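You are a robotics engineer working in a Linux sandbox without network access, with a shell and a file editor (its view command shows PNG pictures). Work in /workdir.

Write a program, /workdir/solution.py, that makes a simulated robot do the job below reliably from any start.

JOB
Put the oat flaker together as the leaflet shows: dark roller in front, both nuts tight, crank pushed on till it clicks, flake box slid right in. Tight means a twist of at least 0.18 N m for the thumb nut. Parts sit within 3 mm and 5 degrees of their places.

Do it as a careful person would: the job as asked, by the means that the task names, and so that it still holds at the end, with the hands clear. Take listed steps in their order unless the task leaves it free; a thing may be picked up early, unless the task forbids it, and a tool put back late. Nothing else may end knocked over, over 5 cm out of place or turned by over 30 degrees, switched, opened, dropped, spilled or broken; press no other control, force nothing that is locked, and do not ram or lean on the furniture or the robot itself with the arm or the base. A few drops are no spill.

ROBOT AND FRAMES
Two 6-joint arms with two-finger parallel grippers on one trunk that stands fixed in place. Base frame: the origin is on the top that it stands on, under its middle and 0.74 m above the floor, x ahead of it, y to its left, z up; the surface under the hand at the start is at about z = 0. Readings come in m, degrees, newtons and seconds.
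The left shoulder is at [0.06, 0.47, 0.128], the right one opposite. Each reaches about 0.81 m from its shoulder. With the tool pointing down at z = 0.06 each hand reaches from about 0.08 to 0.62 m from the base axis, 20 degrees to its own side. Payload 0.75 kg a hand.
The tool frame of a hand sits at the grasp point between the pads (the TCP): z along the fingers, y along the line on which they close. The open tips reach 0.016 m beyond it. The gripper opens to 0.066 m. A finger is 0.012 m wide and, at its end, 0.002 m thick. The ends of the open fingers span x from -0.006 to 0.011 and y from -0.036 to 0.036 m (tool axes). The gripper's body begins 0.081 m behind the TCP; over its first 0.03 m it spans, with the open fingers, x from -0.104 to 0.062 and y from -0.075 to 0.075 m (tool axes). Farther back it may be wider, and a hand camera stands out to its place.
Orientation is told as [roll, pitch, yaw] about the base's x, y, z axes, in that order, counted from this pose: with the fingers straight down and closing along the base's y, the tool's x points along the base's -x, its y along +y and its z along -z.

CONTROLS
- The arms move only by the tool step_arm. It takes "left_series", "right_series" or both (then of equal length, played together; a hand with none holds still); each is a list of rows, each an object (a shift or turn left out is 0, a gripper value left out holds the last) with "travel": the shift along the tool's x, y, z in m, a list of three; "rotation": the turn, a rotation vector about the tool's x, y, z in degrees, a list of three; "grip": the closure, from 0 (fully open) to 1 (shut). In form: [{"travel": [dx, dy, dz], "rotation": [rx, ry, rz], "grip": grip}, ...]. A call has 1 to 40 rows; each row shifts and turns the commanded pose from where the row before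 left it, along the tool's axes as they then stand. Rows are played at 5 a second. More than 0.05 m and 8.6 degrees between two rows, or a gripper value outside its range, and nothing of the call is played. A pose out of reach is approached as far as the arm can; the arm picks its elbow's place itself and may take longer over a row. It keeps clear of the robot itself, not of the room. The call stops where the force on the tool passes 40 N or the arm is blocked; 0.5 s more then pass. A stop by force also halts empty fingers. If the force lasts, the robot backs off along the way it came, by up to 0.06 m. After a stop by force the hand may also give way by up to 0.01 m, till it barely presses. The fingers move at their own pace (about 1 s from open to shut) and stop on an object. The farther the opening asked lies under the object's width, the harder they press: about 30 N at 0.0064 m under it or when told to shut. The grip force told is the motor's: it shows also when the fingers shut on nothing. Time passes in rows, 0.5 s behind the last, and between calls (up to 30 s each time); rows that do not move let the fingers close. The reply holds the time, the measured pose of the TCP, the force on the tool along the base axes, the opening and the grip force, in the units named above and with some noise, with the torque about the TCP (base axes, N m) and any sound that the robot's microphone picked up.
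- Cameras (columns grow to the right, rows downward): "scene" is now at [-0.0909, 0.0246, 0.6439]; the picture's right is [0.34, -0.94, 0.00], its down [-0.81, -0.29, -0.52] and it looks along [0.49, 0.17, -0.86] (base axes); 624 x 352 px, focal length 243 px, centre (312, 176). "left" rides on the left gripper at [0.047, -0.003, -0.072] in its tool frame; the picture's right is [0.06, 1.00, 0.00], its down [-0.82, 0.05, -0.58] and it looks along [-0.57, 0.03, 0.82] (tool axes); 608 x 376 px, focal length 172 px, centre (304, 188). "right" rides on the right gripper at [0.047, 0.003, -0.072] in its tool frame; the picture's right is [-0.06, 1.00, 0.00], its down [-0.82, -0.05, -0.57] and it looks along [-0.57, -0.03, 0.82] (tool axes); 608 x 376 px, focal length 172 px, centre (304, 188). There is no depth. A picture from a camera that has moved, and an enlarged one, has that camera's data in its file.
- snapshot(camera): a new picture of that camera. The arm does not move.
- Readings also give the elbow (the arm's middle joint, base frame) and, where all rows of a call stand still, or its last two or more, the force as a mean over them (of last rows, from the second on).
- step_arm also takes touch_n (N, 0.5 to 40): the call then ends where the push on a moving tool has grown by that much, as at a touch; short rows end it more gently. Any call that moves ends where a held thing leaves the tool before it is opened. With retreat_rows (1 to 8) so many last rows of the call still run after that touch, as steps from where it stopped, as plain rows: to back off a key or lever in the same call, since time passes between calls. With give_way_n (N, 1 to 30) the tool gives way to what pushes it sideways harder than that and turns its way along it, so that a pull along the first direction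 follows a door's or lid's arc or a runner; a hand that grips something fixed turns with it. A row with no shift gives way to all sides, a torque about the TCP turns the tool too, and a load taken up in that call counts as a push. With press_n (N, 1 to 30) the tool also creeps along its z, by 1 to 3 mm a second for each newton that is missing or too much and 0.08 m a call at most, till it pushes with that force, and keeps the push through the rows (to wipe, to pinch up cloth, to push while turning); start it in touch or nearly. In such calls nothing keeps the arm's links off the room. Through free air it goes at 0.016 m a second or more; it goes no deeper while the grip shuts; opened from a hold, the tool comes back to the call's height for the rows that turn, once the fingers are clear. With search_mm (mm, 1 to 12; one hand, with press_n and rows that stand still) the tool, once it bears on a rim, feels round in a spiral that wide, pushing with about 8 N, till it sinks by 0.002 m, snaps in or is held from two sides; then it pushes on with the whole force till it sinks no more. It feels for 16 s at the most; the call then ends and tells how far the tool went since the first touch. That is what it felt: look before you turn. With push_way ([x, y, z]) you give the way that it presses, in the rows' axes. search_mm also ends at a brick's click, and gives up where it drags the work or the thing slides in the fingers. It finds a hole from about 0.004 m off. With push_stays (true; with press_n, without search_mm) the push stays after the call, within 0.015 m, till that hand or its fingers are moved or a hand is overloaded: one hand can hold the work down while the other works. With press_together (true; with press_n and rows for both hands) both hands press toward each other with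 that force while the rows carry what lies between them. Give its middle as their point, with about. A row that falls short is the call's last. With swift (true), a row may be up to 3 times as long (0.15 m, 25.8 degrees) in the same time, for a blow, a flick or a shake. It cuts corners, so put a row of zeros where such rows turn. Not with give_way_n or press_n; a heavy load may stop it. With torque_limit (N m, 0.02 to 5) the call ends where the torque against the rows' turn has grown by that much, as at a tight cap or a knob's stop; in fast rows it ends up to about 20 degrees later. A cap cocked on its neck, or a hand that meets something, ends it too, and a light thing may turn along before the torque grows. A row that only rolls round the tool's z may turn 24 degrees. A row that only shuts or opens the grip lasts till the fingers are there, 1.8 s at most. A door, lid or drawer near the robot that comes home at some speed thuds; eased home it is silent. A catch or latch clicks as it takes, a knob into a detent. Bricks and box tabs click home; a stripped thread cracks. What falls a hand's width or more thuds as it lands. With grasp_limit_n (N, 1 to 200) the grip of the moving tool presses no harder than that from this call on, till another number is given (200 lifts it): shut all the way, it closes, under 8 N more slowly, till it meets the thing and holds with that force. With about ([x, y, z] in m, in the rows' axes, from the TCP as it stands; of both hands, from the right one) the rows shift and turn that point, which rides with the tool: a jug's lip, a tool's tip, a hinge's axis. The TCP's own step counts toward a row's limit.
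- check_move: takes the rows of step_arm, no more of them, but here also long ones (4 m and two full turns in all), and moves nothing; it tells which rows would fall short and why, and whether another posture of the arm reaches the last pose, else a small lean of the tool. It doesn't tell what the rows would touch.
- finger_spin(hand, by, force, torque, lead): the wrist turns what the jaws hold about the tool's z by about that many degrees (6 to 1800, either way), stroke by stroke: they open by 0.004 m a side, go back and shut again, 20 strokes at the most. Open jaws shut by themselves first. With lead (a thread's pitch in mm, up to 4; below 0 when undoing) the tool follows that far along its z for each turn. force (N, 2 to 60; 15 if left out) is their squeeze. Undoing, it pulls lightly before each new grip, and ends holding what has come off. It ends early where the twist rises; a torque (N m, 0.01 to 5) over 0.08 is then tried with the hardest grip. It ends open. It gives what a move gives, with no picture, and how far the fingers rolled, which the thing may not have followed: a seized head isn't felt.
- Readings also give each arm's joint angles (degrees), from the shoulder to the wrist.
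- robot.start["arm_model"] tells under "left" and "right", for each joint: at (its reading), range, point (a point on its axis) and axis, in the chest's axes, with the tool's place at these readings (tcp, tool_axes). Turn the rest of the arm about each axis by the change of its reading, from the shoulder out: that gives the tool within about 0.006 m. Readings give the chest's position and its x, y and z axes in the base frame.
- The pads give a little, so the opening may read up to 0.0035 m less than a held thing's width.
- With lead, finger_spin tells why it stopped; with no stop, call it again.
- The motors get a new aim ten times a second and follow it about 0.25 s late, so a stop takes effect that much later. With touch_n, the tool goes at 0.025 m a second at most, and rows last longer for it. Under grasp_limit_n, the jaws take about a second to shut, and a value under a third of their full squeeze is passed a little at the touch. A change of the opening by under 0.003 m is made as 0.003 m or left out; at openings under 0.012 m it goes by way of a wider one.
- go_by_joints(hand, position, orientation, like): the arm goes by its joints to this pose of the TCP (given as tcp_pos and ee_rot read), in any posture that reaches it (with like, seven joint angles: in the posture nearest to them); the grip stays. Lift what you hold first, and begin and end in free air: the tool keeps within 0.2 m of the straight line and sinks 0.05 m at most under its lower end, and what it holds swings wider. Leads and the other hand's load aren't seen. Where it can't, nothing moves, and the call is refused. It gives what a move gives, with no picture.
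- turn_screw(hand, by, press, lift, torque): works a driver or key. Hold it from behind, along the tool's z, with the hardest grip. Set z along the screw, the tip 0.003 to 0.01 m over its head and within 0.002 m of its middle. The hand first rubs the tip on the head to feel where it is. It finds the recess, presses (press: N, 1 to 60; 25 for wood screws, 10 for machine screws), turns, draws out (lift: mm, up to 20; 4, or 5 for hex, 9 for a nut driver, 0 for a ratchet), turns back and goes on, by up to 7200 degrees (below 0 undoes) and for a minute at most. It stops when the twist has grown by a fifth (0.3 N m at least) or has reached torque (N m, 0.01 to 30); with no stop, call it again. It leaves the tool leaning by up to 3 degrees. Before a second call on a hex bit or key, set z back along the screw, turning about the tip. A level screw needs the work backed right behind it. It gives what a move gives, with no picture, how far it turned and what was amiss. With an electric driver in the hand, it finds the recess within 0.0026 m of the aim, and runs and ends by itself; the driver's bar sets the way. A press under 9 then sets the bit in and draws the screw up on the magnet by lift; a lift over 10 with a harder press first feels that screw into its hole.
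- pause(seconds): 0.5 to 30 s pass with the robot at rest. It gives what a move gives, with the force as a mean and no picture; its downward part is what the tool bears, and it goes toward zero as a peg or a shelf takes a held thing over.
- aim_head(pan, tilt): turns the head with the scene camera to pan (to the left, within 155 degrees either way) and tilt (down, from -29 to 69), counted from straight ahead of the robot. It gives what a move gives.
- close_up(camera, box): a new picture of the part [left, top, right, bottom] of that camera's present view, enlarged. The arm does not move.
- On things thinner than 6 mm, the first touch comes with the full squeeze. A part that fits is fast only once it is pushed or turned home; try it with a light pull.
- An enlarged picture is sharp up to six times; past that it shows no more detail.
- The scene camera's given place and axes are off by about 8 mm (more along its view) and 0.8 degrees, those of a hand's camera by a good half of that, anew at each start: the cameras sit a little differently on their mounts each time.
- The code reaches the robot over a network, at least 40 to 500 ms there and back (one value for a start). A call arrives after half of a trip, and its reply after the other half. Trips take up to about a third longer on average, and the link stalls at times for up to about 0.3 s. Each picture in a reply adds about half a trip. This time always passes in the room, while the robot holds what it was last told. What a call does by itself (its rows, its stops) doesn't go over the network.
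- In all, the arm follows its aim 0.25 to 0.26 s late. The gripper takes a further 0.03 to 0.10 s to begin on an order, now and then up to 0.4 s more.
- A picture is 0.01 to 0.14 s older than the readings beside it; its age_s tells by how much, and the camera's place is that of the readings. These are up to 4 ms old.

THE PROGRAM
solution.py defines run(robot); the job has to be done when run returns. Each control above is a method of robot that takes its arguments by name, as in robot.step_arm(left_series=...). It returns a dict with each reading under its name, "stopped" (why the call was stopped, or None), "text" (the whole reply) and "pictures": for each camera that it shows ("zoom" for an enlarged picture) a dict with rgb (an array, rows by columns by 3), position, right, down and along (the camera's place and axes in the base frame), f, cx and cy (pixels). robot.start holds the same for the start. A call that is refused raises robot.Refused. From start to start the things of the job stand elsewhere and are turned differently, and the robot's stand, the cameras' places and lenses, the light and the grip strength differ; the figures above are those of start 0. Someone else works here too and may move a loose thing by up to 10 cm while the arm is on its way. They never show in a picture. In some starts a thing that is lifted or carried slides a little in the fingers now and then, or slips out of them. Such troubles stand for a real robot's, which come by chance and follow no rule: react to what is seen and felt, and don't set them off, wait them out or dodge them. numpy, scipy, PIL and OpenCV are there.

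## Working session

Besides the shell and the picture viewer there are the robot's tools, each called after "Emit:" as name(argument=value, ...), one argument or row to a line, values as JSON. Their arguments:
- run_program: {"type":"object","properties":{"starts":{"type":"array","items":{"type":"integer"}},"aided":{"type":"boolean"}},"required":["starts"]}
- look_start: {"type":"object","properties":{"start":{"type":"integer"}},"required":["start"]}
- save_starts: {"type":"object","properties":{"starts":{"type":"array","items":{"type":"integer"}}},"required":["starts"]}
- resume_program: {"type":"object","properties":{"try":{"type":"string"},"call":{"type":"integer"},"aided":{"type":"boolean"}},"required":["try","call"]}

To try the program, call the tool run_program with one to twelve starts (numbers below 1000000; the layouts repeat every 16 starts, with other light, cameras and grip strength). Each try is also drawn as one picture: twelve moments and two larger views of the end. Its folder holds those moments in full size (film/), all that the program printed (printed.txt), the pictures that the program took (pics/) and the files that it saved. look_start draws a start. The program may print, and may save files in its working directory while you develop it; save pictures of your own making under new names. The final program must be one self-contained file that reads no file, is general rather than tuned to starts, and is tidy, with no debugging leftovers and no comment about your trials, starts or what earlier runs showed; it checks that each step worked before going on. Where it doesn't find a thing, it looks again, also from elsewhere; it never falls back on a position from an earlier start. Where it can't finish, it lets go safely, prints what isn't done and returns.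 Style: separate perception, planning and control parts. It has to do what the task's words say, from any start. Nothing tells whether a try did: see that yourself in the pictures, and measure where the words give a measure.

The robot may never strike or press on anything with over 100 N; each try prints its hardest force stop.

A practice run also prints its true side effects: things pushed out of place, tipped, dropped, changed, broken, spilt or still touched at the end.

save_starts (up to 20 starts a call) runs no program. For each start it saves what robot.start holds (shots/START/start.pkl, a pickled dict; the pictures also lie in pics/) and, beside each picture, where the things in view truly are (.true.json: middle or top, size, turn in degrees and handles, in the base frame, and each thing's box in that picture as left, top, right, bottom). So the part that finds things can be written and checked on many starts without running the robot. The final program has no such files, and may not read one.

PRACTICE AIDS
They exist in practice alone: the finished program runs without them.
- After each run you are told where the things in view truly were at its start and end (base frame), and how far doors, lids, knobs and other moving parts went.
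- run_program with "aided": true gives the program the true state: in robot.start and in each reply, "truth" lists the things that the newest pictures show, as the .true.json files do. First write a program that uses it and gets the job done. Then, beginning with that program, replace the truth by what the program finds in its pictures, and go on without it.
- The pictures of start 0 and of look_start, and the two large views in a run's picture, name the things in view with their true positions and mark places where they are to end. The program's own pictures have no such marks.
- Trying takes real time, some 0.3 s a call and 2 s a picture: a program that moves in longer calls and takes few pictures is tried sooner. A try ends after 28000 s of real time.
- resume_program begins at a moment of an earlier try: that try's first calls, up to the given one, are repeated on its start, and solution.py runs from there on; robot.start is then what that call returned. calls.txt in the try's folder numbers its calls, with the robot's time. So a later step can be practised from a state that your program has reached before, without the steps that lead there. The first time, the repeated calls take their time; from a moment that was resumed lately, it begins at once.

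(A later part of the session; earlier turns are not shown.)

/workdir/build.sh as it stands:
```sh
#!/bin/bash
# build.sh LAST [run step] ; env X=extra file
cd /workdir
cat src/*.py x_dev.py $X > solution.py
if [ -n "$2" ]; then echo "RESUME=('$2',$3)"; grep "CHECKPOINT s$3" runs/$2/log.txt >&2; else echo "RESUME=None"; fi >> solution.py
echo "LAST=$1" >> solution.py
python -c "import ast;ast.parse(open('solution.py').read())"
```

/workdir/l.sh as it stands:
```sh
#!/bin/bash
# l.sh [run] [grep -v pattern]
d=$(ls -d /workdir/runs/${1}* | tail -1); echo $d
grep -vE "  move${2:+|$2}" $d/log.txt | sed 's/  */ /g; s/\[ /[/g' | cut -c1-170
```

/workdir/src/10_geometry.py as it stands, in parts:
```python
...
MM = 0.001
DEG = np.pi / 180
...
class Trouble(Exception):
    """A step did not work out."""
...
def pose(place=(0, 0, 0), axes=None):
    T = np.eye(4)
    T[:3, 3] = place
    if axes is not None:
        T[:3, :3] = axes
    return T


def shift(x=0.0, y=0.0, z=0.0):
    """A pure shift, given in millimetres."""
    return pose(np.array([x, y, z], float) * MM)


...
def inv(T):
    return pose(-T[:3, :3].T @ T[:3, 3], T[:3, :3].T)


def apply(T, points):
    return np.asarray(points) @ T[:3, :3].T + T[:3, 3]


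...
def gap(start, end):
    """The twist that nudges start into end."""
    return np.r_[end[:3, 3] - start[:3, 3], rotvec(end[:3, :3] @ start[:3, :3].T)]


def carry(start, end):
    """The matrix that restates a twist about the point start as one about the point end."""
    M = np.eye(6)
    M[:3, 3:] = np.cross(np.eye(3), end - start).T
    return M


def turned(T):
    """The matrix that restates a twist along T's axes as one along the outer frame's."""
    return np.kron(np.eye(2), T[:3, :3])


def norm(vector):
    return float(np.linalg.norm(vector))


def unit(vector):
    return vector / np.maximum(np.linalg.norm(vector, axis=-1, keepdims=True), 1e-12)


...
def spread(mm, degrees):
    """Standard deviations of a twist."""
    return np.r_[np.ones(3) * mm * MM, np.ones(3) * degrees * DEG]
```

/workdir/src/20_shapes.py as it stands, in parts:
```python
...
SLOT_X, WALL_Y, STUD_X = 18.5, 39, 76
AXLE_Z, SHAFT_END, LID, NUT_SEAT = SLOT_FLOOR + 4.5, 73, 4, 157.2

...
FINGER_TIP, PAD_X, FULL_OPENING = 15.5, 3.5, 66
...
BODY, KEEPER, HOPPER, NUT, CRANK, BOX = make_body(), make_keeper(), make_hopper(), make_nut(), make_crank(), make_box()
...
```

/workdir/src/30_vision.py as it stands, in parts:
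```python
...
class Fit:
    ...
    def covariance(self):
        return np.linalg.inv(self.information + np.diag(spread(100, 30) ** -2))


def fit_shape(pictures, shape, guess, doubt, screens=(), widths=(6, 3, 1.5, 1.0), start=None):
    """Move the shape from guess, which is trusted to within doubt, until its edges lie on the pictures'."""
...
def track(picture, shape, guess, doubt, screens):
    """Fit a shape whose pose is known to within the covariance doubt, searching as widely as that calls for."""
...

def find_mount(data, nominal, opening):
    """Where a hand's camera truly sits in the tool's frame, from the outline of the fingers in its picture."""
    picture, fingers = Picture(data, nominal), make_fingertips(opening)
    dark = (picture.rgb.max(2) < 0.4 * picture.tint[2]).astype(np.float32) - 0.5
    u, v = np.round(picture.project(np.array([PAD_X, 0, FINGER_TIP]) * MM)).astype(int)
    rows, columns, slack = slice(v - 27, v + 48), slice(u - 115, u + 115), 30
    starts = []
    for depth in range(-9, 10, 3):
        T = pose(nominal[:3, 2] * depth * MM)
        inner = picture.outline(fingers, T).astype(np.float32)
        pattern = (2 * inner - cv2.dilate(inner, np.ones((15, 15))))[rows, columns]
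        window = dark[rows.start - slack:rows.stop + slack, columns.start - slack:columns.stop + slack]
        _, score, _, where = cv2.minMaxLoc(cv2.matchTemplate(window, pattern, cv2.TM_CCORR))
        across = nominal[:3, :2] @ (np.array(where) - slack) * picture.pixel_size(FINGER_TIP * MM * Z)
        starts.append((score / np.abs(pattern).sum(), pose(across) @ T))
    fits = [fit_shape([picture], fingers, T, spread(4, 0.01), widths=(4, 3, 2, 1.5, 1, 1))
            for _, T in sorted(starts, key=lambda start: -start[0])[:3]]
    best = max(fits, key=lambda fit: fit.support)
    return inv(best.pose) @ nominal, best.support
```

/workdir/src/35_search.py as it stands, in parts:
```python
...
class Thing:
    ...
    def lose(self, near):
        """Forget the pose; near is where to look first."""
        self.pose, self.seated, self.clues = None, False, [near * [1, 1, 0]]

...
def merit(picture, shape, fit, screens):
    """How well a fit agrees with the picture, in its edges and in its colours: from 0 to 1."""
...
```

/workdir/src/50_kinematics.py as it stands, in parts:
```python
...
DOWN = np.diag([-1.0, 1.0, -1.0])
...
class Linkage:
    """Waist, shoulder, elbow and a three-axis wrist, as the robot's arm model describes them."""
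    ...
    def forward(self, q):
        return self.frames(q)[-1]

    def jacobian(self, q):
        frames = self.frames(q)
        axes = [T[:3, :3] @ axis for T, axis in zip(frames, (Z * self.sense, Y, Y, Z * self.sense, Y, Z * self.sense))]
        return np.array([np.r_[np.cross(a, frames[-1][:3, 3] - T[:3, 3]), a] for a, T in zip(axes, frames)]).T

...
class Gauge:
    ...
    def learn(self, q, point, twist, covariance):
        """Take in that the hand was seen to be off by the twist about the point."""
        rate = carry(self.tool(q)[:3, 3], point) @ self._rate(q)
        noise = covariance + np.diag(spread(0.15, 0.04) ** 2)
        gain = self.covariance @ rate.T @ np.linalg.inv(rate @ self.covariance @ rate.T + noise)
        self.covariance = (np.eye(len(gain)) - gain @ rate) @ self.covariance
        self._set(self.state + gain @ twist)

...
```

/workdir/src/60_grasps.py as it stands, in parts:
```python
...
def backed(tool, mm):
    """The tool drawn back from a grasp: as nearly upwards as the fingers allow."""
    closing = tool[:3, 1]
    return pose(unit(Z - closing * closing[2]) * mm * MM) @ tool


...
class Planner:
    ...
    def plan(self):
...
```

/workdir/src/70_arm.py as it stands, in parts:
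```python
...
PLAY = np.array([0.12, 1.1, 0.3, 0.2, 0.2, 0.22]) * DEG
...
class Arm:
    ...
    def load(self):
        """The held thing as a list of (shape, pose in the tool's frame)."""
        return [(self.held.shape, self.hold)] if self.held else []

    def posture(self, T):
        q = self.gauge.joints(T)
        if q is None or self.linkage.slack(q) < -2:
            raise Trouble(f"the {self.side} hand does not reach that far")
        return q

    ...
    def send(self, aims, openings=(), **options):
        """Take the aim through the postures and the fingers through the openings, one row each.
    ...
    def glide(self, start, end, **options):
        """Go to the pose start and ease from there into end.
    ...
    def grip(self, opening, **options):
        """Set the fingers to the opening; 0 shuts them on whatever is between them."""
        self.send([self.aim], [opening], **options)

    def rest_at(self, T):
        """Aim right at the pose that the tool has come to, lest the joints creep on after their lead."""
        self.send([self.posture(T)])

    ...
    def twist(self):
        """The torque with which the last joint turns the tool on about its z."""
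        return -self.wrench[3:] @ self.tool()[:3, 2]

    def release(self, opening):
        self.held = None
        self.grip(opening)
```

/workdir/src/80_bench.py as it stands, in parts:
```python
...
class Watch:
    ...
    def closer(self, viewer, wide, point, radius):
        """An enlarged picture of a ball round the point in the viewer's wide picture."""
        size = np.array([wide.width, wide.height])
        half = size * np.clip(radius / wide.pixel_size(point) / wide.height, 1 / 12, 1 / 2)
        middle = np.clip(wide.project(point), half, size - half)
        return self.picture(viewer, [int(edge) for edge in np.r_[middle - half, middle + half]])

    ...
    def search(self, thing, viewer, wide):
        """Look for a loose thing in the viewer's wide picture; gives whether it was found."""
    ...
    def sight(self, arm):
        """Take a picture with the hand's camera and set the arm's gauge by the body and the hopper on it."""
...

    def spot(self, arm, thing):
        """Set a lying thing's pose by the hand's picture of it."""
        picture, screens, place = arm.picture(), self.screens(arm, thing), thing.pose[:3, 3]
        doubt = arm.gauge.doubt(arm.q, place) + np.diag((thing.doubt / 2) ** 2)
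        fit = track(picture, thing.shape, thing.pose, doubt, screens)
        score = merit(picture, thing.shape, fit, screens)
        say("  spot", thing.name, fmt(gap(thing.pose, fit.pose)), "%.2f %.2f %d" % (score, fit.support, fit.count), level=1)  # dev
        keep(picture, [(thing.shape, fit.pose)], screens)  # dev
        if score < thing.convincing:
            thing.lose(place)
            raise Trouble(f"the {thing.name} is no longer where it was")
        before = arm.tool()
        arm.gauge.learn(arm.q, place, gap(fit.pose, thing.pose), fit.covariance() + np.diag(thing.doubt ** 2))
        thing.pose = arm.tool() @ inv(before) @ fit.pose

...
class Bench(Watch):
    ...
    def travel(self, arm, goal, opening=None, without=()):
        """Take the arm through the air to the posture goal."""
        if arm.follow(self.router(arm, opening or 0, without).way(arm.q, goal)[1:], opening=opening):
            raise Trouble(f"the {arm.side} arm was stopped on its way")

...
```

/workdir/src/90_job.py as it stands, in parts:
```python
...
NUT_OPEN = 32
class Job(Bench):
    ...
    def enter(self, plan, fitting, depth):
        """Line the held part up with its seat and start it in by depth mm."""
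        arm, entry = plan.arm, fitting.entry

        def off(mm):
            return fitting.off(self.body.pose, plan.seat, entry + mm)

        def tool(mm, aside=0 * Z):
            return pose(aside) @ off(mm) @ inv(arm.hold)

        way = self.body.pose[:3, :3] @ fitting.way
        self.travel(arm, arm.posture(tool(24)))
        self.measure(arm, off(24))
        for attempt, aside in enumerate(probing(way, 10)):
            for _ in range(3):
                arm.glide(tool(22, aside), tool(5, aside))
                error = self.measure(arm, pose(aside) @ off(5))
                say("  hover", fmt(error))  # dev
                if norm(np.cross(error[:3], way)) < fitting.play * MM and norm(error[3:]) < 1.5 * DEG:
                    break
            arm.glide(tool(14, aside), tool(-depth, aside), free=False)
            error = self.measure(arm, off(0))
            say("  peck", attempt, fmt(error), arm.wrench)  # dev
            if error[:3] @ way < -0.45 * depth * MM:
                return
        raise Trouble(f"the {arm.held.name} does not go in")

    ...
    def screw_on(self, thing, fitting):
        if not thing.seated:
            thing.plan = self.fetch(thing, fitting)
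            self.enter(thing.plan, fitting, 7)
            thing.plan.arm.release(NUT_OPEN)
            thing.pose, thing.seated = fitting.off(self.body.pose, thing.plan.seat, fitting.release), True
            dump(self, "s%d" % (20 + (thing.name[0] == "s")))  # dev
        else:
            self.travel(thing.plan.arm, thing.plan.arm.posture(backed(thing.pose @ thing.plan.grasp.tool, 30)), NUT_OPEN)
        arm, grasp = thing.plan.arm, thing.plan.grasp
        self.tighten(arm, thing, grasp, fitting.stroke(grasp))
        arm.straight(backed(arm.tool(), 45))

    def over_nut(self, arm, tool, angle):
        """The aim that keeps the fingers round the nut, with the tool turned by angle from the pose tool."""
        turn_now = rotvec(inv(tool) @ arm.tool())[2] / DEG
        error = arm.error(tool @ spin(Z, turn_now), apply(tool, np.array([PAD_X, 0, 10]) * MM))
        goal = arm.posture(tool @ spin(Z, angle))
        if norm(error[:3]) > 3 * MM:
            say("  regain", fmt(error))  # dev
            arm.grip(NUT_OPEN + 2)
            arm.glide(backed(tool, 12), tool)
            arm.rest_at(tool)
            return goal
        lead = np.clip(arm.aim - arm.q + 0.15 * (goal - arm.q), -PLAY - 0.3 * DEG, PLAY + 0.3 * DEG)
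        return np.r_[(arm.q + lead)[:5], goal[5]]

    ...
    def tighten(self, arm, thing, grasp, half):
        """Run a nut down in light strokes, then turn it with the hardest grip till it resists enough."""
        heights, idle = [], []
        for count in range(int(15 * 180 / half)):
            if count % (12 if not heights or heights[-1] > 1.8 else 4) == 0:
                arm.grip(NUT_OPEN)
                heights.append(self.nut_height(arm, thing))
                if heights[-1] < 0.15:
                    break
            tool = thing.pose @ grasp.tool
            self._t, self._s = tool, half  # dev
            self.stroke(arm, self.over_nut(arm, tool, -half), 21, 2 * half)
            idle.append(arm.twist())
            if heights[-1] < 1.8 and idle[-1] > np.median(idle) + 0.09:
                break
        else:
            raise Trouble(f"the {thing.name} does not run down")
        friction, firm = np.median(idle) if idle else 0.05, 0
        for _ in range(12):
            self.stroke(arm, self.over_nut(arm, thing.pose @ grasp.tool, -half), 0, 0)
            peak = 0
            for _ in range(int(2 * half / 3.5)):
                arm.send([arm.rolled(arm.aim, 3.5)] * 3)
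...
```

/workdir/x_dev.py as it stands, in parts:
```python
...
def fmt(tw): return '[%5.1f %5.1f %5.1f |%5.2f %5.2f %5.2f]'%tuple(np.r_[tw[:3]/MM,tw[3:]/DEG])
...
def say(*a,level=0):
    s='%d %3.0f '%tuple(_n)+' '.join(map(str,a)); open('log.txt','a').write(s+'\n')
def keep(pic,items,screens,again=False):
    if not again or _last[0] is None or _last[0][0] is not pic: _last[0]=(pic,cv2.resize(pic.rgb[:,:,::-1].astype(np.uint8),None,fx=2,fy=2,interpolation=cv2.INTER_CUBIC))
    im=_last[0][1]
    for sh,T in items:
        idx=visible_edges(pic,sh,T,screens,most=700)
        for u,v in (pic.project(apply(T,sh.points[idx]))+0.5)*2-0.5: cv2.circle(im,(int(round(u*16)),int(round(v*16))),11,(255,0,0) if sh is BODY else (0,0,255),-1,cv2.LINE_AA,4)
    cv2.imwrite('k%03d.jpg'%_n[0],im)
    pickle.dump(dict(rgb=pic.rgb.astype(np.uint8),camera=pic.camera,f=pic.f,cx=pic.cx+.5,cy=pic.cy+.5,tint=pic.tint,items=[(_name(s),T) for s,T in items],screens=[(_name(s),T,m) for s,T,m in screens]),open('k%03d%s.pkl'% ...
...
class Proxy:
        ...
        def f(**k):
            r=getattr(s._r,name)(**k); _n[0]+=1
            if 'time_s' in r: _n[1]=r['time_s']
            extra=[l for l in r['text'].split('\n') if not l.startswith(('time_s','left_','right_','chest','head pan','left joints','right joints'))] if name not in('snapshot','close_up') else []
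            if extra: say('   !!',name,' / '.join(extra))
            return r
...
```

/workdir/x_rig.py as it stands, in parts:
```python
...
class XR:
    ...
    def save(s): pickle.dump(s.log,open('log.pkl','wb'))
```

Emit:
resume_program(
  try="027_start4",
  call=380,
)

```text
start 4: the program ran to its end; ended at 600 s after 47 calls; force stops 0; side effects: none; picture: runs/028_start4/film.png
truly, at the start (base frame, m): dark drive roller middle [0.196, 0.213, 0.026], turned 149.0 degrees; pale roller middle [0.266, 0.181, 0.026], turned 149.0 degrees; bearing keeper middle [0.436, 0.141, 0.024], turned 146.0 degrees; bearing keeper middle [0.441, 0.252, 0.024], turned -124.0 degrees; hopper middle [0.483, -0.176, 0.028], turned 34.0 degrees; flake box middle [0.245, 0.432, 0.022], turned 158.0 degrees; thumb nut middle [0.221, -0.276, 0.007], turned -100.0 degrees; thumb nut middle [0.327, -0.26, 0.007], turned 83.0 degrees; crank middle [0.272, -0.161, 0.01], turned -22.0 degrees; roller rest middle [0.232, 0.201, 0.006], turned -121.0 degrees
truly, at the end (base frame, m): dark drive roller middle [0.301, -0.01, 0.098], turned -180.0 degrees; bearing keeper middle [0.321, 0.04, 0.128], turned 90.0 degrees; hopper middle [0.32, 0.0, 0.18], turned -90.0 degrees; flake box middle [0.245, 0.432, 0.022], turned 158.0 degrees; thumb nut middle [0.244, 0.0, 0.164], turned -114.0 degrees; thumb nut middle [0.396, 0.0, 0.17], turned -8.0 degrees; crank middle [0.272, -0.161, 0.01], turned -22.0 degrees; roller rest middle [0.232, 0.201, 0.006], turned -121.0 degrees; leaflet middle [0.663, 0.266, 0.133], turned -91.0 degrees
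 1278, in _check_load
    raise Trouble(f"the {thing.name} slipped out of the fingers")
<run_path>.Trouble: the second nut slipped out of the fingers
```

```bash
cd /workdir && ./l.sh "" "sight" | cut -c1-400 | head -150
```

```text
/workdir/runs/028_start4
382 548 PLAN second nut right 11.9 direct
384 555 spot second nut [1.0 0.9 2.1 | 0.01 0.03 -0.01] 0.86 0.97 88
386 557 spot second nut [-0.4 0.1 1.7 | 0.04 0.00 -0.01] 0.80 0.91 88
388 560 spot second nut [0.1 -0.1 1.1 |-0.01 0.00 0.02] 0.76 0.91 88
388 560 at grasp [1.8 0.7 1.5 |-0.03 -0.36 -0.08]
390 563 spot second nut [0.2 -0.3 1.1 | 0.02 0.02 -0.06] 0.75 0.91 88
390 563 at grasp [-0.5 -0.1 0.1 | 0.01 0.21 0.24]
391 564 closed 24.7 of 24.5
394 565 hold second nut [0.3 -0.1 -0.9 | 0.12 -0.11 -0.05] 0.82 [0.7 0.1 -1.1 | 2.22 -2.94 0.58] 0.82 88 w 24.7
394 565 grasp [-0.41 0. -0.91] (76 0 157 -75°) 15.980856681232545
397 571 hold second nut [-0.2 -0.2 1.0 | 0.07 0.06 -0.07] 0.75 [-2.2 -0.3 3.5 |-0.48 2.75 -0.14] 0.95 88 w 24.7
400 573 hold second nut [-0.0 -0.0 0.1 | 0.02 -0.11 -0.02] 0.95 [-0.0 0.0 0.1 | 0.14 -0.17 -0.16] 0.95 86 w 24.7
400 573 hover [2.1 -0.6 -1.3 |-0.23 -0.45 -0.32]
403 576 hold second nut [-0.0 -0.0 0.0 |-0.01 -0.07 -0.02] 0.97 [-0.0 -0.0 0.0 |-0.07 -0.06 -0.12] 0.97 86 w 24.7
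403 576 hover [1.8 -0.5 -0.2 | 0.07 -0.41 -0.09]
406 579 hold second nut [-0.1 -0.1 -0.0 | 0.07 -0.15 -0.05] 0.98 [-0.0 -0.1 0.0 | 0.10 -0.33 -0.26] 0.98 85 w 24.7
406 579 hover [0.7 -0.2 -1.1 |-0.32 -0.07 -0.04]
406 579 CHECKPOINT s30 call 406
407 582 peck [-0.2 0.3 -3.6 | 0.48 -0.36 -0.16] [7.5 8.7 3.8 -0.14 0.18 0.06] [-0.15 -0.42 -0.35 -0.21 0.4 -0.23]
409 582 hold second nut [-0.2 -0.0 0.3 | 0.03 0.24 0.00] 0.98 [-0.4 0.0 0.3 | 0.21 1.22 -0.01] 0.98 85 w 24.7
409 582 seen [-0.0 0.4 -3.8 | 0.85 -0.37 -0.29] [7.5 8.7 3.8 -0.14 0.18 0.06] [-0.18 -0.32 -0.51 -0.13 0.54 -0.29]
409 582 CHECKPOINT s31 call 409
410 584 press [0.0 0.4 -3.9 | 0.97 -0.36 -0.25] [5.3 7. 4. -0.15 0.19 0.05] [-0.14 -0.49 0.35 -0.24 -0.06 -0.41]
411 585 press [0.0 0.4 -3.9 | 1.45 -0.64 -0.32] [6.4 7.8 4.7 -0.12 0.19 0.04] [-0.1 0.02 -0.09 -0.36 0.39 -0.3 ]
412 586 press [0.1 0.5 -4.0 | 1.70 -0.87 -0.34] [5.8 6.8 6.9 -0.1 0.17 0.04] [-0.09 0.2 0.1 -0.37 0.36 -0.32]
413 588 press [0.1 0.5 -4.0 | 2.04 -0.98 -0.43] [7.3 7.9 6.5 -0.14 0.2 0.04] [-0.05 0.41 0.23 -0.52 0.37 -0.38]
415 588 hold second nut [-0.1 0.1 0.1 | 0.08 0.15 0.06] 0.99 [-0.2 0.1 0.1 | 0.53 1.23 0.25] 0.99 87 w 24.7
415 588 seen [0.3 0.6 -3.7 | 1.89 -1.09 -0.42] [7.3 7.9 6.5 -0.14 0.2 0.04] [-0.08 0.39 0.32 -0.41 0.37 -0.35]
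416 589 twist [1.0 -0.3 -4.6 | 2.62 -4.48 8.67] [6.9 6.7 6.3 -0.14 0.27 0. ] [-0.01 0.38 0.22 -0.32 0.28 -0.53]
417 590 twist [0.4 -0.2 -5.0 | 1.87 -1.45 0.66] [5.3 5.9 4.2 -0.02 -0.12 0.07] [-0.03 0.49 -0.07 -0.36 0.49 0.9 ]
418 592 twist [-0.4 -0.3 -5.3 | 0.76 1.99 -8.57] [1.2 2.8 0.8 0.07 -0.37 0.03] [-0.13 0.45 -0.02 -0.18 0.38 0.89]
419 593 twist [0.2 -0.3 -5.4 | 1.51 -0.85 -1.09] [3.2 4.4 -2.4 -0.05 0.27 -0.04] [-0.11 0.4 0.06 -0.16 0.36 -1.06]
421 593 hold second nut [1.2 0.1 -1.0 | 0.04 0.35 0.03] 0.98 [1.2 0.1 -1.1 | 0.37 0.92 0.19] 0.98 81 w 24.0
421 593 seen [0.2 0.5 -3.9 | 1.72 -1.08 -1.13] [3.2 4.4 -2.4 -0.05 0.27 -0.04] [-0.15 0.56 -0.18 -0.03 0.61 -1.06]
422 595 pull [0.1 0.3 -4.0 | 1.39 -0.94 -0.77] [-1.8 0.8 -10.9 0.25 -0.11 -0.14] [-0.17 0.51 -1.03 0.04 1.05 -0.55]
423 596 pull [0.1 0.2 -4.0 | 0.97 -0.85 -0.38] [-2.7 1.3 -15.5 0.24 -0.2 -0.12] [-0.21 0.28 -1.5 0.21 1.24 -0.1 ]
424 597 pull [0.1 0.1 -3.8 | 0.50 -0.57 -0.22] [-2. 0.2 -15.7 0.11 -0.19 -0.05] [-0.23 -0.1 -1.68 0.3 1.2 0.06]
425 598 pull [0.0 0.1 -3.7 | 0.13 -0.27 -0.07] [-3.5 0. -21.8 0.15 -0.2 -0.04] [-0.23 -0.41 -1.98 0.31 1.29 0.27]
426 600 pull [0.0 -0.8 -1.9 |-0.32 -0.07 -0.24] [-2.6 0.6 -21. 0.06 -0.19 -0.03] [-0.24 -0.51 -2.33 0.51 1.31 0.12]
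427 600 !! step_arm stopped in row 3 (right hand): the held thing left the tool; the commanded pose is now the measured one
427 600 STOP stopped in row 3 (right hand): the held thing left the tool; the commanded pose is now the measured one
427 600 Traceback (most recent call last):
 File "solution.py", line 1882, in run
 if 'extra' in globals(): extra(job)
 ~~~~~^^^^^
 File "solution.py", line 1907, in extra
 arm.send([arm.aim-dq*5]*3); rep('pull')
 ~~~~~~~~^^^^^^^^^^^^^^^^^^
 File "solution.py", line 1268, in send
 self._check_load(width)
 ~~~~~~~~~~~~~~~~^^^^^^^
 File "solution.py", line 1278, in _check_load
 raise Trouble(f"the {thing.name} slipped out of the fingers")
<run_path>.Trouble: the second nut slipped out of the fingers
```

```bash
cd /workdir && python - <<'EOF'
def sub(f,a,b):
    s=open(f).read(); assert s.count(a)==1,(f,a,s.count(a)); open(f,'w').write(s.replace(a,b))
sub('src/20_shapes.py','4, 157.2','4, 157.7')
sub('src/30_vision.py','''def find_mount(''','''def track_nut(picture, guess, doubt, screens, start):
    """Fit a nut in an enlarged picture. Either edge of its chamfer can pass for the other, so try several distances."""
    ray = unit(start[:3, 3] - picture.camera[:3, 3])
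    fits = [fit_shape([picture], NUT, guess, doubt, screens, (9, 6, 4, 2.5, 1.5, 1.2), pose(ray * mm * MM) @ start)
            for mm in (0, -3, 3, -7, 7)]
    return max(fits, key=lambda fit: fit.support)


def find_mount(''')
s=open('src/80_bench.py').read()
a=s.index('    def spot('); b=s.index('\n\n# ====',a)
s=s[:a]+'''    def fits(self, arm, picture, thing, guess, doubts):
        """Fits of a thing in the hand's picture, one for each covariance in doubts; a nut takes an enlarged picture."""
        screens = self.screens(arm, thing)
        fits = [track(picture, thing.shape, guess, doubt, screens) for doubt in doubts]
        if thing.shape is NUT:
            start = max(fits, key=lambda fit: fit.support).pose
            picture = self.closer(arm, picture, apply(start, NUT.middle), 1.4 * NUT.radius)
            fits = [track_nut(picture, guess, doubt, screens, start) for doubt in doubts]
        keep(picture, [(thing.shape, max(fits, key=lambda fit: fit.support).pose)], screens, again=True)  # dev
        return fits

    def spot(self, arm, thing):
        """Set a lying thing's pose by the hand's picture of it."""
        picture, screens, place = arm.picture(), self.screens(arm, thing), thing.pose[:3, 3]
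        doubt = arm.gauge.doubt(arm.q, place) + np.diag((thing.doubt / 2) ** 2)
        fit, = self.fits(arm, picture, thing, thing.pose, [doubt])
        score = merit(picture, thing.shape, fit, screens)
        say("  spot", thing.name, fmt(gap(thing.pose, fit.pose)), "%.2f %.2f %d" % (score, fit.support, fit.count), level=1)  # dev
        if score < thing.convincing:
            thing.lose(place)
            raise Trouble(f"the {thing.name} is no longer where it was")
        before = arm.tool()
        arm.gauge.learn(arm.q, place, gap(fit.pose, thing.pose), fit.covariance() + np.diag(thing.doubt ** 2))
        thing.pose = arm.tool() @ inv(before) @ fit.pose

    def check_hold(self, arm, picture):
        """Set where the held thing sits in the fingers: close to where it was taken, unless it has plainly slid."""
        thing, tool = arm.held, arm.tool()
        taken = tool @ arm.taken
        rate = carry(tool[:3, 3], taken[:3, 3]) @ turned(tool)
        doubts = [rate @ np.diag((size * [1, 0.4, 1, 0.6, 1, 0.6]) ** 2) @ rate.T for size in (spread(1, 1), spread(3, 3))]
        fit, slid = self.fits(arm, picture, thing, taken, doubts)
        say("  hold", thing.name, *["%s %.2f" % (fmt(np.linalg.solve(rate, gap(taken, f.pose))), f.support) for f in (fit, slid)], "%d w %.1f" % (fit.count, arm.opening), level=1)  # dev
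        if slid.support > fit.support + 0.08:
            fit = slid
        if fit.support < 0.4:
            raise Trouble(f"the {thing.name} is not where it was in the fingers")
        arm.hold = inv(tool) @ fit.pose
        if np.any(np.abs(np.linalg.solve(rate, gap(taken, fit.pose))) > spread(1.5, 2)):
            arm.taken = arm.hold

    def nut_height(self, arm, thing):
        """How many mm a nut on its stud is above its seat."""
        doubt = np.diag((spread(0.3, 0.7) * [1, 1, 10, 1, 1, 1]) ** 2)
        fit, = self.fits(arm, self.sight(arm), thing, thing.pose, [doubt])
        error = gap(thing.pose, fit.pose)
        say("  nut", fmt(error), "%.2f %d" % (fit.support, fit.count), "h %.2f" % ((inv(self.body.pose) @ fit.pose)[2, 3] / MM - NUT_SEAT))  # dev
        if fit.support < 0.4 or norm(error[:2]) > 3 * MM:
            thing.lose(thing.pose[:3, 3])
            raise Trouble(f"the {thing.name} is not on its stud")
        thing.pose = pose(error[2] * Z) @ thing.pose
        return (inv(self.body.pose) @ thing.pose)[2, 3] / MM - NUT_SEAT
'''+s[b:]
open('src/80_bench.py','w').write(s)
sub('src/90_job.py','''        if norm(error[:3]) > 3 * MM:
            say("  regain", fmt(error))  # dev
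            arm.grip(NUT_OPEN + 2)
            arm.glide(backed(tool, 12), tool)
''','''        if norm(error[:2]) > 5 * MM or not -5 * MM < error[2] < 3.5 * MM:
            say("  regain", fmt(error))  # dev
            arm.grip(NUT_OPEN + 2)
            arm.glide(backed(tool, 25), backed(tool, 2))
''')
sub('src/90_job.py',"0.15 * (goal - arm.q), -PLAY - 0.3 * DEG, PLAY + 0.3 * DEG)","0.15 * (goal - arm.q), -PLAY - 0.2 * DEG, PLAY + 0.2 * DEG)")
sub('src/90_job.py',"            thing.plan.arm.release(NUT_OPEN)\n","            thing.plan.arm.rest_at(thing.plan.arm.tool())\n            thing.plan.arm.release(NUT_OPEN)\n")
sub('src/90_job.py',"self.enter(thing.plan, fitting, 7)","self.enter(thing.plan, fitting, 6)")
sub('src/90_job.py',"if error[:3] @ way < -0.45 * depth * MM:","if error[:3] @ way < -0.4 * depth * MM:")
sub('src/90_job.py',"heights[-1] < 0.15","heights[-1] < 0.05")
sub('src/90_job.py',"if heights[-1] < 1.8 and idle[-1] > np.median(idle) + 0.09:","if heights[-1] < 1.5 and (idle[-1] > np.median(idle) + 0.09 or arm.opening > np.median(widths) + 0.6):")
sub('src/90_job.py',"            idle.append(arm.twist())\n","            idle.append(arm.twist())\n            widths.append(arm.opening)\n")
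sub('src/90_job.py',"heights, idle = [], []","heights, idle, widths = [], [], []")
EOF
./build.sh 7 027_start4 6
```

```text
380 548 CHECKPOINT s6 call 380
```

Emit:
resume_program(
  try="027_start4",
  call=380,
)

```text
start 4: the program ran to its end; ended at 912 s after 205 calls; force stops 0; side effects: none; picture: runs/029_start4/film.png
truly, at the start (base frame, m): dark drive roller middle [0.196, 0.213, 0.026], turned 149.0 degrees; pale roller middle [0.266, 0.181, 0.026], turned 149.0 degrees; bearing keeper middle [0.436, 0.141, 0.024], turned 146.0 degrees; bearing keeper middle [0.441, 0.252, 0.024], turned -124.0 degrees; hopper middle [0.483, -0.176, 0.028], turned 34.0 degrees; flake box middle [0.245, 0.432, 0.022], turned 158.0 degrees; thumb nut middle [0.221, -0.276, 0.007], turned -100.0 degrees; thumb nut middle [0.327, -0.26, 0.007], turned 83.0 degrees; crank middle [0.272, -0.161, 0.01], turned -22.0 degrees; roller rest middle [0.232, 0.201, 0.006], turned -121.0 degrees
truly, at the end (base frame, m): dark drive roller middle [0.301, -0.01, 0.098], turned -180.0 degrees; bearing keeper middle [0.321, 0.04, 0.128], turned 90.0 degrees; hopper middle [0.32, 0.0, 0.18], turned -90.0 degrees; flake box middle [0.245, 0.432, 0.022], turned 158.0 degrees; thumb nut middle [0.244, 0.0, 0.164], turned -114.0 degrees; thumb nut middle [0.396, 0.0, 0.164], turned -31.0 degrees; crank middle [0.272, -0.161, 0.01], turned -22.0 degrees; roller rest middle [0.232, 0.201, 0.006], turned -121.0 degrees; leaflet middle [0.663, 0.266, 0.133], turned -91.0 degrees
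```

```bash
cd /workdir && ./l.sh "" "sight" | awk '!/stroke/ || (++n%3==0)' | cut -c1-400 | head -120
```

```text
/workdir/runs/029_start4
382 548 PLAN second nut right 10.8 direct
385 554 spot second nut [0.9 0.7 1.7 |-0.00 -0.00 0.02] 0.87 0.95 88
388 557 spot second nut [0.1 0.0 0.1 |-0.01 -0.02 -0.30] 0.88 1.00 88
391 560 spot second nut [-0.1 0.0 0.0 |-0.01 0.10 0.26] 0.89 1.00 88
391 560 at grasp [1.5 -0.1 0.5 | 0.11 -0.02 0.26]
394 563 spot second nut [0.3 -0.2 0.1 |-0.01 0.09 -0.41] 0.88 1.00 88
394 563 at grasp [0.4 0.5 -1.0 |-0.08 -0.12 -0.61]
395 565 closed 24.7 of 24.5
398 566 hold second nut [0.5 -0.1 -1.3 | 0.01 0.46 -0.02] 1.00 [2.9 -0.0 -5.4 | 0.41 -1.37 0.40] 0.83 88 w 24.7
401 571 hold second nut [0.4 -0.2 -1.1 | 0.00 0.46 -0.06] 0.97 [0.3 -0.3 -1.1 |-0.42 1.94 -0.17] 0.97 88 w 24.7
404 574 hold second nut [0.4 -0.2 -1.1 | 0.01 0.30 -0.07] 1.00 [0.4 -0.3 -1.1 |-0.33 1.19 -0.26] 1.00 88 w 24.7
404 574 hover [-0.2 -0.2 -0.3 |-0.66 -0.33 -0.33]
407 577 hold second nut [-0.2 -0.2 -1.2 | 0.04 0.32 -0.07] 0.98 [-0.3 -0.2 -1.2 |-0.06 1.51 -0.27] 0.96 85 w 24.5
407 577 peck 0 [0.0 0.2 -3.8 | 0.28 -0.06 0.24] [3.4 5.2 2. -0.17 0.15 0.07]
409 579 CHECKPOINT s21 call 409
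412 580 nut [0.1 0.3 0.4 |-0.10 0.12 0.01] 0.99 88 h 6.36
415 591 stroke 0.09 w 24.7 [-1.0 0.3 0.6 |-0.05 -0.51 0.66]
418 600 stroke 0.16 w 24.8 [-0.8 -0.3 -0.3 |-0.14 -0.50 0.86]
421 610 stroke 0.12 w 24.5 [-0.8 1.3 3.1 | 0.55 -0.65 0.71]
424 620 stroke 0.09 w 24.5 [-0.7 -0.3 2.7 | 0.26 -0.63 0.81]
427 621 nut [0.2 0.1 -1.1 | 0.03 0.15 -0.03] 0.98 88 h 5.23
430 631 stroke 0.12 w 24.5 [-0.4 0.5 3.2 | 0.42 -0.83 0.94]
433 641 stroke 0.17 w 24.5 [-0.4 0.1 3.5 | 0.33 -0.73 0.88]
436 651 stroke 0.13 w 24.5 [-0.6 0.1 3.6 | 0.23 -0.81 0.84]
439 661 stroke 0.14 w 24.5 [-0.5 0.2 2.3 | 0.24 -0.82 1.14]
442 662 nut [0.2 0.2 -1.2 | 0.01 0.22 -0.00] 0.99 88 h 4.07
445 672 stroke 0.14 w 24.7 [-0.2 -0.6 2.8 | 0.03 -0.63 0.83]
448 682 stroke 0.12 w 24.7 [-0.5 -0.8 1.1 |-0.06 -0.62 0.92]
451 691 stroke 0.19 w 24.8 [-0.6 -0.0 -0.4 |-0.06 -0.61 0.82]
454 701 stroke 0.17 w 24.8 [-0.8 -0.3 -2.5 |-0.44 -0.39 0.79]
457 702 nut [0.3 0.1 -1.2 | 0.07 0.29 -0.04] 0.99 88 h 2.89
460 712 stroke 0.12 w 24.8 [-0.7 0.4 -1.1 |-0.25 -0.41 0.90]
463 721 stroke 0.15 w 24.7 [-0.9 0.3 -2.5 |-0.24 -0.32 0.83]
466 731 stroke 0.13 w 24.8 [-0.5 -0.6 -1.2 |-0.24 -0.32 0.83]
469 740 stroke 0.15 w 24.8 [-0.7 0.1 -1.9 |-0.13 -0.33 0.83]
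472 741 nut [0.3 0.1 -1.3 | 0.07 0.25 -0.03] 0.95 88 h 1.62
475 751 stroke 0.15 w 24.8 [-0.6 -0.6 -0.6 |-0.24 -0.50 1.03]
479 755 nut [0.3 0.1 -0.5 | 0.07 0.26 -0.01] 0.94 88 h 1.16
481 762 stroke 0.13 w 24.8 [-0.6 -0.5 0.1 |-0.05 -0.51 0.74]
486 769 nut [0.3 0.1 -0.3 | 0.15 0.25 -0.02] 0.97 88 h 0.90
487 773 stroke 0.14 w 24.7 [-0.6 -0.5 1.8 |-0.07 -0.61 0.61]
490 783 stroke 0.15 w 24.7 [-0.5 -0.2 1.5 | 0.14 -0.63 0.81]
493 784 nut [0.3 0.0 -0.3 | 0.16 0.27 0.00] 1.00 88 h 0.59
496 792 firm 0.22 w 25.2
497 793 firm 0.20 w 25.2
498 794 firm 0.22 w 25.0
499 796 firm 0.16 w 24.8
500 797 firm 0.15 w 24.7
501 798 firm 0.13 w 24.5
502 799 firm 0.14 w 24.5
503 800 firm 0.28 w 24.3
504 802 firm 0.37 w 24.3
505 803 opened 0.02
506 806 stroke -0.06 w 24.8 [0.9 -0.1 3.1 | 3.79 -12.83 28.81]
507 807 firm 0.26 w 24.8
508 809 firm 0.22 w 24.8
509 810 firm 0.13 w 24.8
510 811 firm 0.13 w 24.8
511 812 firm 0.19 w 24.8
512 814 firm 0.18 w 24.7
513 815 firm 0.17 w 24.7
514 816 firm 0.15 w 24.5
515 817 firm 0.22 w 24.3
516 818 opened -0.01
518 823 firm 0.28 w 24.7
519 824 firm 0.29 w 24.7
520 825 firm 0.26 w 24.8
521 826 firm 0.26 w 24.8
522 828 firm 0.20 w 24.8
523 829 firm 0.24 w 24.8
524 830 firm 0.18 w 24.8
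525 831 firm 0.11 w 24.7
526 832 firm 0.15 w 24.5
527 834 opened -0.00
529 838 firm 0.28 w 24.5
530 839 firm 0.32 w 24.5
531 840 firm 0.24 w 24.7
532 841 firm 0.26 w 24.8
533 843 firm 0.25 w 24.8
534 844 firm 0.23 w 24.8
535 845 firm 0.21 w 24.8
536 846 firm 0.18 w 24.8
537 848 firm 0.15 w 24.7
538 849 opened 0.01
539 852 stroke -0.07 w 24.5 [0.6 0.3 2.8 | 3.67 -13.06 29.04]
540 853 firm 0.22 w 24.5
541 854 firm 0.30 w 24.5
542 856 firm 0.28 w 24.7
543 857 firm 0.32 w 24.7
544 858 firm 0.28 w 24.8
545 859 firm 0.30 w 24.8
546 860 firm 0.32 w 25.0
547 862 firm 0.24 w 24.8
548 863 firm 0.18 w 24.8
549 864 opened 0.03
551 868 firm 0.19 w 24.3
552 870 firm 0.27 w 24.5
553 871 firm 0.30 w 24.5
554 872 firm 0.30 w 24.7
555 873 firm 0.32 w 24.7
556 874 firm 0.34 w 24.8
557 876 firm 0.29 w 25.2
558 877 firm 0.30 w 25.2
559 878 firm 0.22 w 25.2
560 879 opened 0.04
562 884 firm 0.09 w 24.1
563 885 firm 0.20 w 24.3
564 886 firm 0.29 w 24.3
565 887 firm 0.31 w 24.5
566 888 firm 0.30 w 24.7
567 890 firm 0.35 w 24.8
568 891 firm 0.33 w 25.2
569 892 firm 0.31 w 25.2
570 893 firm 0.31 w 25.3
571 894 opened 0.02
572 898 stroke -0.08 w 24.8 [0.8 0.8 1.5 | 3.70 -12.86 28.81]
573 899 firm -0.06 w 24.5
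574 900 firm 0.11 w 24.1
575 901 firm 0.31 w 24.1
```

```bash
cd /workdir && cat > t12.py <<'EOF'
from dev import *
import re
st=pickle.load(open('runs/028_start4/s31.state','rb')); L=Linkage(st['start'],'right'); q=st['arms'][1][0]['q']; J=L.jacobian(q)
print(q/DEG)
R=[]
for l in open('runs/028_start4/log.txt'):
    if re.search(r' (press|pull|peck) ',l):
        b=re.findall(r'\[([^\]]*)\]',l); w=np.array(b[1].split(),float); lag=np.array(b[2].split(),float); R.append(np.r_[J.T@w,lag])
R=np.array(R); print(np.round(R,2))
for i in range(6):
    A=np.c_[R[:,6+i]*DEG,np.ones(len(R))]; print(i,np.linalg.lstsq(A,R[:,i],rcond=None)[0])
EOF
python t12.py
```

```text
[ 48.2285  39.6273  40.7755  16.7564  87.8758 127.2518]
[[-0.49 -1.31 -2.63  0.19 -2.17  0.02 -0.15 -0.42 -0.35 -0.21  0.4  -0.23]
 [-0.05 -1.56 -2.3   0.33 -1.63  0.03 -0.14 -0.49  0.35 -0.24 -0.06 -0.41]
 [-0.3  -1.91 -2.74  0.32 -1.95  0.04 -0.1   0.02 -0.09 -0.36  0.39 -0.3 ]
 [-0.36 -3.26 -3.35  0.41 -1.84  0.03 -0.09  0.2   0.1  -0.37  0.36 -0.32]
 [-0.68 -2.88 -3.42  0.29 -2.13  0.04 -0.05  0.41  0.23 -0.52  0.37 -0.38]
 [ 0.97  5.94  3.47 -0.19  0.27  0.07 -0.17  0.51 -1.03  0.04  1.05 -0.55]
 [ 1.58  8.51  4.99 -0.33  0.46  0.02 -0.21  0.28 -1.5   0.21  1.24 -0.1 ]
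 [ 0.95  8.71  5.21 -0.64  0.66 -0.03 -0.23 -0.1  -1.68  0.3   1.2   0.06]
 [ 1.59 12.1   7.38 -0.77  1.1  -0.04 -0.23 -0.41 -1.98  0.31  1.29  0.27]
 [ 1.38 11.77  7.04 -0.84  0.93 -0.04 -0.24 -0.51 -2.33  0.51  1.31  0.12]]
0 [-712.1729   -1.5422]
1 [-213.9401    3.4211]
2 [-258.1137   -2.3638]
3 [-77.5988  -0.1681]
4 [148.147   -2.5823]
5 [-8.0042 -0.0116]
```

```bash
cd /workdir && cat > x_k1.py <<'EOF'
def extra(job):
    thing=job.things['first nut']; arm=job.arms[1]; body=job.body.pose
    tool=body@shift(-76,0,NUT_SEAT+9+10.5)@pose(axes=DOWN)@shift(-PAD_X)
    job.travel(arm,arm.posture(backed(tool,40)),36); job.sight(arm)
    arm.glide(backed(tool,30),tool); arm.rest_at(tool); arm.grip(0)
    base=arm.aim.copy(); out=[]
    for j,amp in enumerate((0.6,1.2,1.2,1.5,1.5)):
        for s in (0.5,1,0.5,0,-0.5,-1,-0.5,0):
            arm.send([base+np.eye(6)[j]*s*amp*DEG]*3); out.append(np.r_[arm.aim,arm.q,arm.wrench])
    np.save('k.npy',np.array(out)); arm.grip(36)
EOF
X=x_k1.py ./build.sh 6 029_start4 7
```

```text
585 912 CHECKPOINT s7 call 585
```

Emit:
resume_program(
  try="029_start4",
  call=585,
)

```text
start 4: the program ran to its end; ended at 970 s after 47 calls; force stops 0; side effects: none; picture: runs/030_start4/film.png
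truly, at the start (base frame, m): dark drive roller middle [0.196, 0.213, 0.026], turned 149.0 degrees; pale roller middle [0.266, 0.181, 0.026], turned 149.0 degrees; bearing keeper middle [0.436, 0.141, 0.024], turned 146.0 degrees; bearing keeper middle [0.441, 0.252, 0.024], turned -124.0 degrees; hopper middle [0.483, -0.176, 0.028], turned 34.0 degrees; flake box middle [0.245, 0.432, 0.022], turned 158.0 degrees; thumb nut middle [0.221, -0.276, 0.007], turned -100.0 degrees; thumb nut middle [0.327, -0.26, 0.007], turned 83.0 degrees; crank middle [0.272, -0.161, 0.01], turned -22.0 degrees; roller rest middle [0.232, 0.201, 0.006], turned -121.0 degrees
truly, at the end (base frame, m): dark drive roller middle [0.301, -0.01, 0.098], turned -180.0 degrees; bearing keeper middle [0.321, 0.04, 0.128], turned 90.0 degrees; hopper middle [0.32, 0.0, 0.18], turned -90.0 degrees; flake box middle [0.245, 0.432, 0.022], turned 158.0 degrees; thumb nut middle [0.244, 0.0, 0.164], turned -110.0 degrees; crank middle [0.272, -0.161, 0.01], turned -22.0 degrees; roller rest middle [0.232, 0.201, 0.006], turned -121.0 degrees
```

```bash
cd /workdir && cat > t13.py <<'EOF'
from dev import *
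st=pickle.load(open('runs/029_start4/s7.state','rb')); L=Linkage(st['start'],'right')
D=np.load(sorted(glob.glob('runs/*/k.npy'))[-1]); np.set_printoptions(precision=2)
lag=(D[:,:6]-D[:,6:12]); tau=np.array([L.jacobian(d[6:12]).T@d[12:] for d in D])
for i in range(len(D)): print(lag[i]/DEG,(L.forward(D[i,6:12])[:3,3]-L.forward(D[0,6:12])[:3,3])/MM,D[i,12:15],tau[i])
for i in range(6):
    A=np.c_[lag[:,i],np.ones(len(D))]; c=np.linalg.lstsq(A,tau[:,i],rcond=None)[0]; print(i,c,np.std(A@c-tau[:,i]))
EOF
python t13.py | sed 's/  */ /g'
```

```text
[ 0.22 0.39 -0.11 -0.09 0.32 0.19] [0. 0. 0.] [-1.2 -1.8 -0.9] [0.18 0.1 0.39 0.1 0.17 0.06]
[ 0.42 0.38 -0.08 0.14 0.27 0.11] [-0.1 -0. -0. ] [ 0.4 -2.2 0.1] [-0.66 -0.39 0.06 -0.14 0.14 0.07]
[ 0.12 0.38 -0.08 0.14 0.27 0.11] [-0.1 -0. -0. ] [2.2 1.3 1. ] [-0.82 -0.51 -0.75 -0.29 -0.51 0.03]
[-0.17 0.47 -0.23 0.1 0.43 0.12] [-0.1 0. -0. ] [1. 5.6 8.4] [ 0.53 -3.67 -3.19 0.09 -0.82 0.04]
[-0.42 0.53 -0.35 -0.02 0.55 0.06] [-0.1 0. -0.1] [-0.2 5.9 4.5] [ 1.13 -1.75 -2.05 0.31 -0.84 0.06]
[-0.64 0.46 -0.22 -0.21 0.42 0.12] [-0.1 0. -0. ] [-2.7 -0.5 0.3] [ 1.16 -0.33 0.06 0.34 0.19 0.02]
[-0.34 0.46 -0.22 -0.21 0.42 0.12] [-0.1 0. -0. ] [-1.9 0.4 0.1] [ 0.96 -0.19 -0.1 0.34 -0.06 0.01]
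[-0.04 0.46 -0.22 -0.21 0.42 0.12] [-0.1 0. -0. ] [-0.8 -1. -0.1] [ 0.14 -0.21 0.04 0.08 0.04 0.05]
[-0.04 1.06 -0.24 -0.21 0.44 0.12] [-0.1 0. -0.1] [-0.4 2.2 5. ] [ 0.58 -2.4 -1.79 0.31 -0.35 0.02]
[-0.13 1.63 -0.19 0.01 0.39 -0.05] [-0.1 0. -0.1] [-1.4 0.1 10.5] [ 0.6 -5.26 -3. 0.28 0.16 0.08]
[-0.17 1.06 -0.25 0.11 0.44 -0.08] [-0.1 -0. -0.1] [1.3 3.9 6.1] [ 0.09 -2.77 -2.44 -0.09 -0.71 0.03]
[-0.17 0.46 -0.25 0.11 0.44 -0.08] [-0.1 -0. -0.1] [1.8 2.6 0.1] [-0.39 0.15 -0.52 -0.18 -0.57 0.03]
[-0.17 -0.14 -0.25 0.11 0.44 -0.08] [-0.1 -0. -0.1] [ 4.4 9.4 -0.5] [-0.33 0.93 -1.51 -0.27 -1.92 0.02]
[-0.17 -0.74 -0.25 0.11 0.44 -0.08] [-0.1 -0. -0.1] [ 3.7 8.8 -2.9] [-0.14 2.05 -0.7 -0.02 -1.81 0.04]
[-0.2 -0.01 -0.47 0.17 0.66 -0.21] [-0.2 -0. -0.1] [ 0.4 2.7 -8. ] [ 0.26 4.05 1.79 0.07 -0.66 0.06]
[-0.19 0.71 -0.66 0.14 0.83 -0.2 ] [-0.2 -0.1 -0.1] [2.2 8.5 7.3] [ 0.48 -3.03 -3.51 0.09 -1.53 0.06]
[-0.14 0.77 -0.17 0.01 0.94 -0.06] [-0.2 -0.1 -0.1] [2.8 8.2 2.6] [ 0.12 -0.79 -2.22 -0.08 -1.64 0.09]
[-0.15 1.01 0.02 0.04 1.34 -0.17] [-0.2 -0.2 -0.2] [ 4.7 13.9 11.6] [ 0.3 -5.07 -6.03 0.05 -2.9 0.09]
[-0.16 0.91 -0.41 0.07 1.16 -0.18] [-0.2 -0.2 -0.1] [ 0.2 3.1 -0.5] [ 0.37 0.08 -0.69 0.15 -0.91 0.13]
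[-0.13 0.56 -0.4 -0.02 0.57 -0.15] [-0.2 -0.1 -0.1] [0.5 2.7 0.2] [ 0.19 -0.04 -0.61 0.17 -0.62 0.08]
[-0.1 0.41 -0.75 -0.08 0.34 -0.13] [-0.2 0. -0.1] [-2.6 -6.2 -8.4] [-0.01 3.69 3.47 0.02 1.13 0.09]
[-0.11 0.08 -0.77 -0.08 -0.23 -0.13] [-0.2 0.1 -0. ] [ -5.2 -10.1 -7.7] [0.43 3.32 4.25 0.29 2.26 0.13]
[-0.11 0.08 -0.17 -0.08 -0.23 -0.13] [-0.2 0.1 -0. ] [ 0.1 -0.1 1. ] [-0.11 -0.43 -0.21 0.09 0.09 0.04]
[-0.09 0.2 0.21 -0.12 -0.03 -0.01] [-0.2 0. -0.1] [0.9 5.4 3.6] [ 0.5 -1.33 -1.79 0.1 -0.85 0.08]
[-0.05 0.17 0.26 0.54 -0.09 -0.08] [-0.2 -0. -0.1] [2.4 5.3 1.9] [-0.28 -0.43 -1.34 -0.23 -0.92 0.13]
[ 0.22 0.27 0.05 0.62 0.11 -0.06] [-0.1 -0.1 -0.3] [3.8 5.1 7. ] [-0.93 -2.97 -2.9 -0.51 -0.97 0.09]
[ 0.21 0.59 -0.48 -0.13 0.65 -0.08] [-0.2 -0.1 -0.3] [1.6 4. 0.9] [-0.09 -0.33 -1.12 0.05 -0.95 0.08]
[-0.01 0.57 -0.46 -0.34 0.61 -0.16] [-0.3 -0.1 -0.3] [2.4 7.2 6.2] [ 0.13 -2.73 -3.16 0.14 -1.49 0.08]
[-0.31 0.59 -0.48 -0.36 0.64 -0.21] [-0.4 0. -0.2] [-2.1 -0.7 -0.8] [0.79 0.17 0.32 0.44 0.12 0.08]
[-0.5 0.54 -0.39 -0.66 0.54 -0.26] [-0.5 -0. -0.1] [-2.8 -0.4 0.1] [ 1.19 -0.39 -0.06 0.65 0.01 0.06]
[-0.46 0.51 -0.34 -0.01 0.48 -0.23] [-0.5 0. -0.1] [1.9 7.9 3.2] [ 0.48 -1.08 -2.24 0.09 -1.48 0.09]
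[-0.26 0.67 -0.62 0.26 0.77 -0.16] [-0.4 -0.1 -0.2] [1.7 8. 7.7] [ 0.58 -3.27 -3.51 0.14 -1.4 0.1 ]
[-0.22 0.64 -0.59 0.17 1.48 -0.23] [-0.4 -0.1 -0.3] [3.3 9. 0.6] [ 0.04 0.15 -1.9 -0.09 -1.95 0.09]
[-0.23 0.65 -0.61 0.17 2.23 -0.24] [-0.5 -0.1 -0.3] [ 6.8 18.7 1.6] [ 0.18 0.09 -4.09 0.02 -4.09 0.11]
[-0.23 0.65 -0.61 0.17 1.48 -0.24] [-0.5 -0.1 -0.3] [ 2.9 10.5 -0.6] [ 0.51 0.81 -1.76 0.02 -2.2 0.08]
[-0.19 0.62 -0.55 0.07 0.68 -0.21] [-0.5 -0.1 -0.3] [ 0.1 1.4 -0.7] [ 0.11 0.47 0.02 -0.02 -0.22 0.1 ]
[-0.21 0.51 -0.36 0.11 -0.24 -0.12] [-0.5 0. -0.3] [-3.2 -8.3 -0.8] [-0.16 -0.26 1.58 -0.02 1.56 0.13]
[-0.21 0.51 -0.36 0.11 -0.99 -0.12] [-0.5 0. -0.3] [-1.9 -6.1 5.9] [-0.28 -3.03 -0.37 -0.09 1.55 0.03]
[-0.2 0.6 -0.51 0.07 -0.08 -0.11] [-0.5 -0. -0.3] [-0.7 0.7 8.7] [ 0.42 -4.08 -2.38 0.12 0.21 0.03]
[-0.19 0.63 -0.56 0.07 0.69 -0.01] [-0.5 -0.1 -0.3] [-1.8 -0.1 -0.3] [0.83 0.02 0.13 0.29 0.06 0. ]
0 [-103.75 -0.04] 0.34755278668554096
1 [-191.53 0.93] 1.6767308675232153
2 [-123.95 -1.81] 1.8668521725417926
3 [-43.27 0.08] 0.13445113536540831
4 [-97.35 0.23] 0.742231105174328
5 [-7.86 0.06] 0.030041429123118066
```

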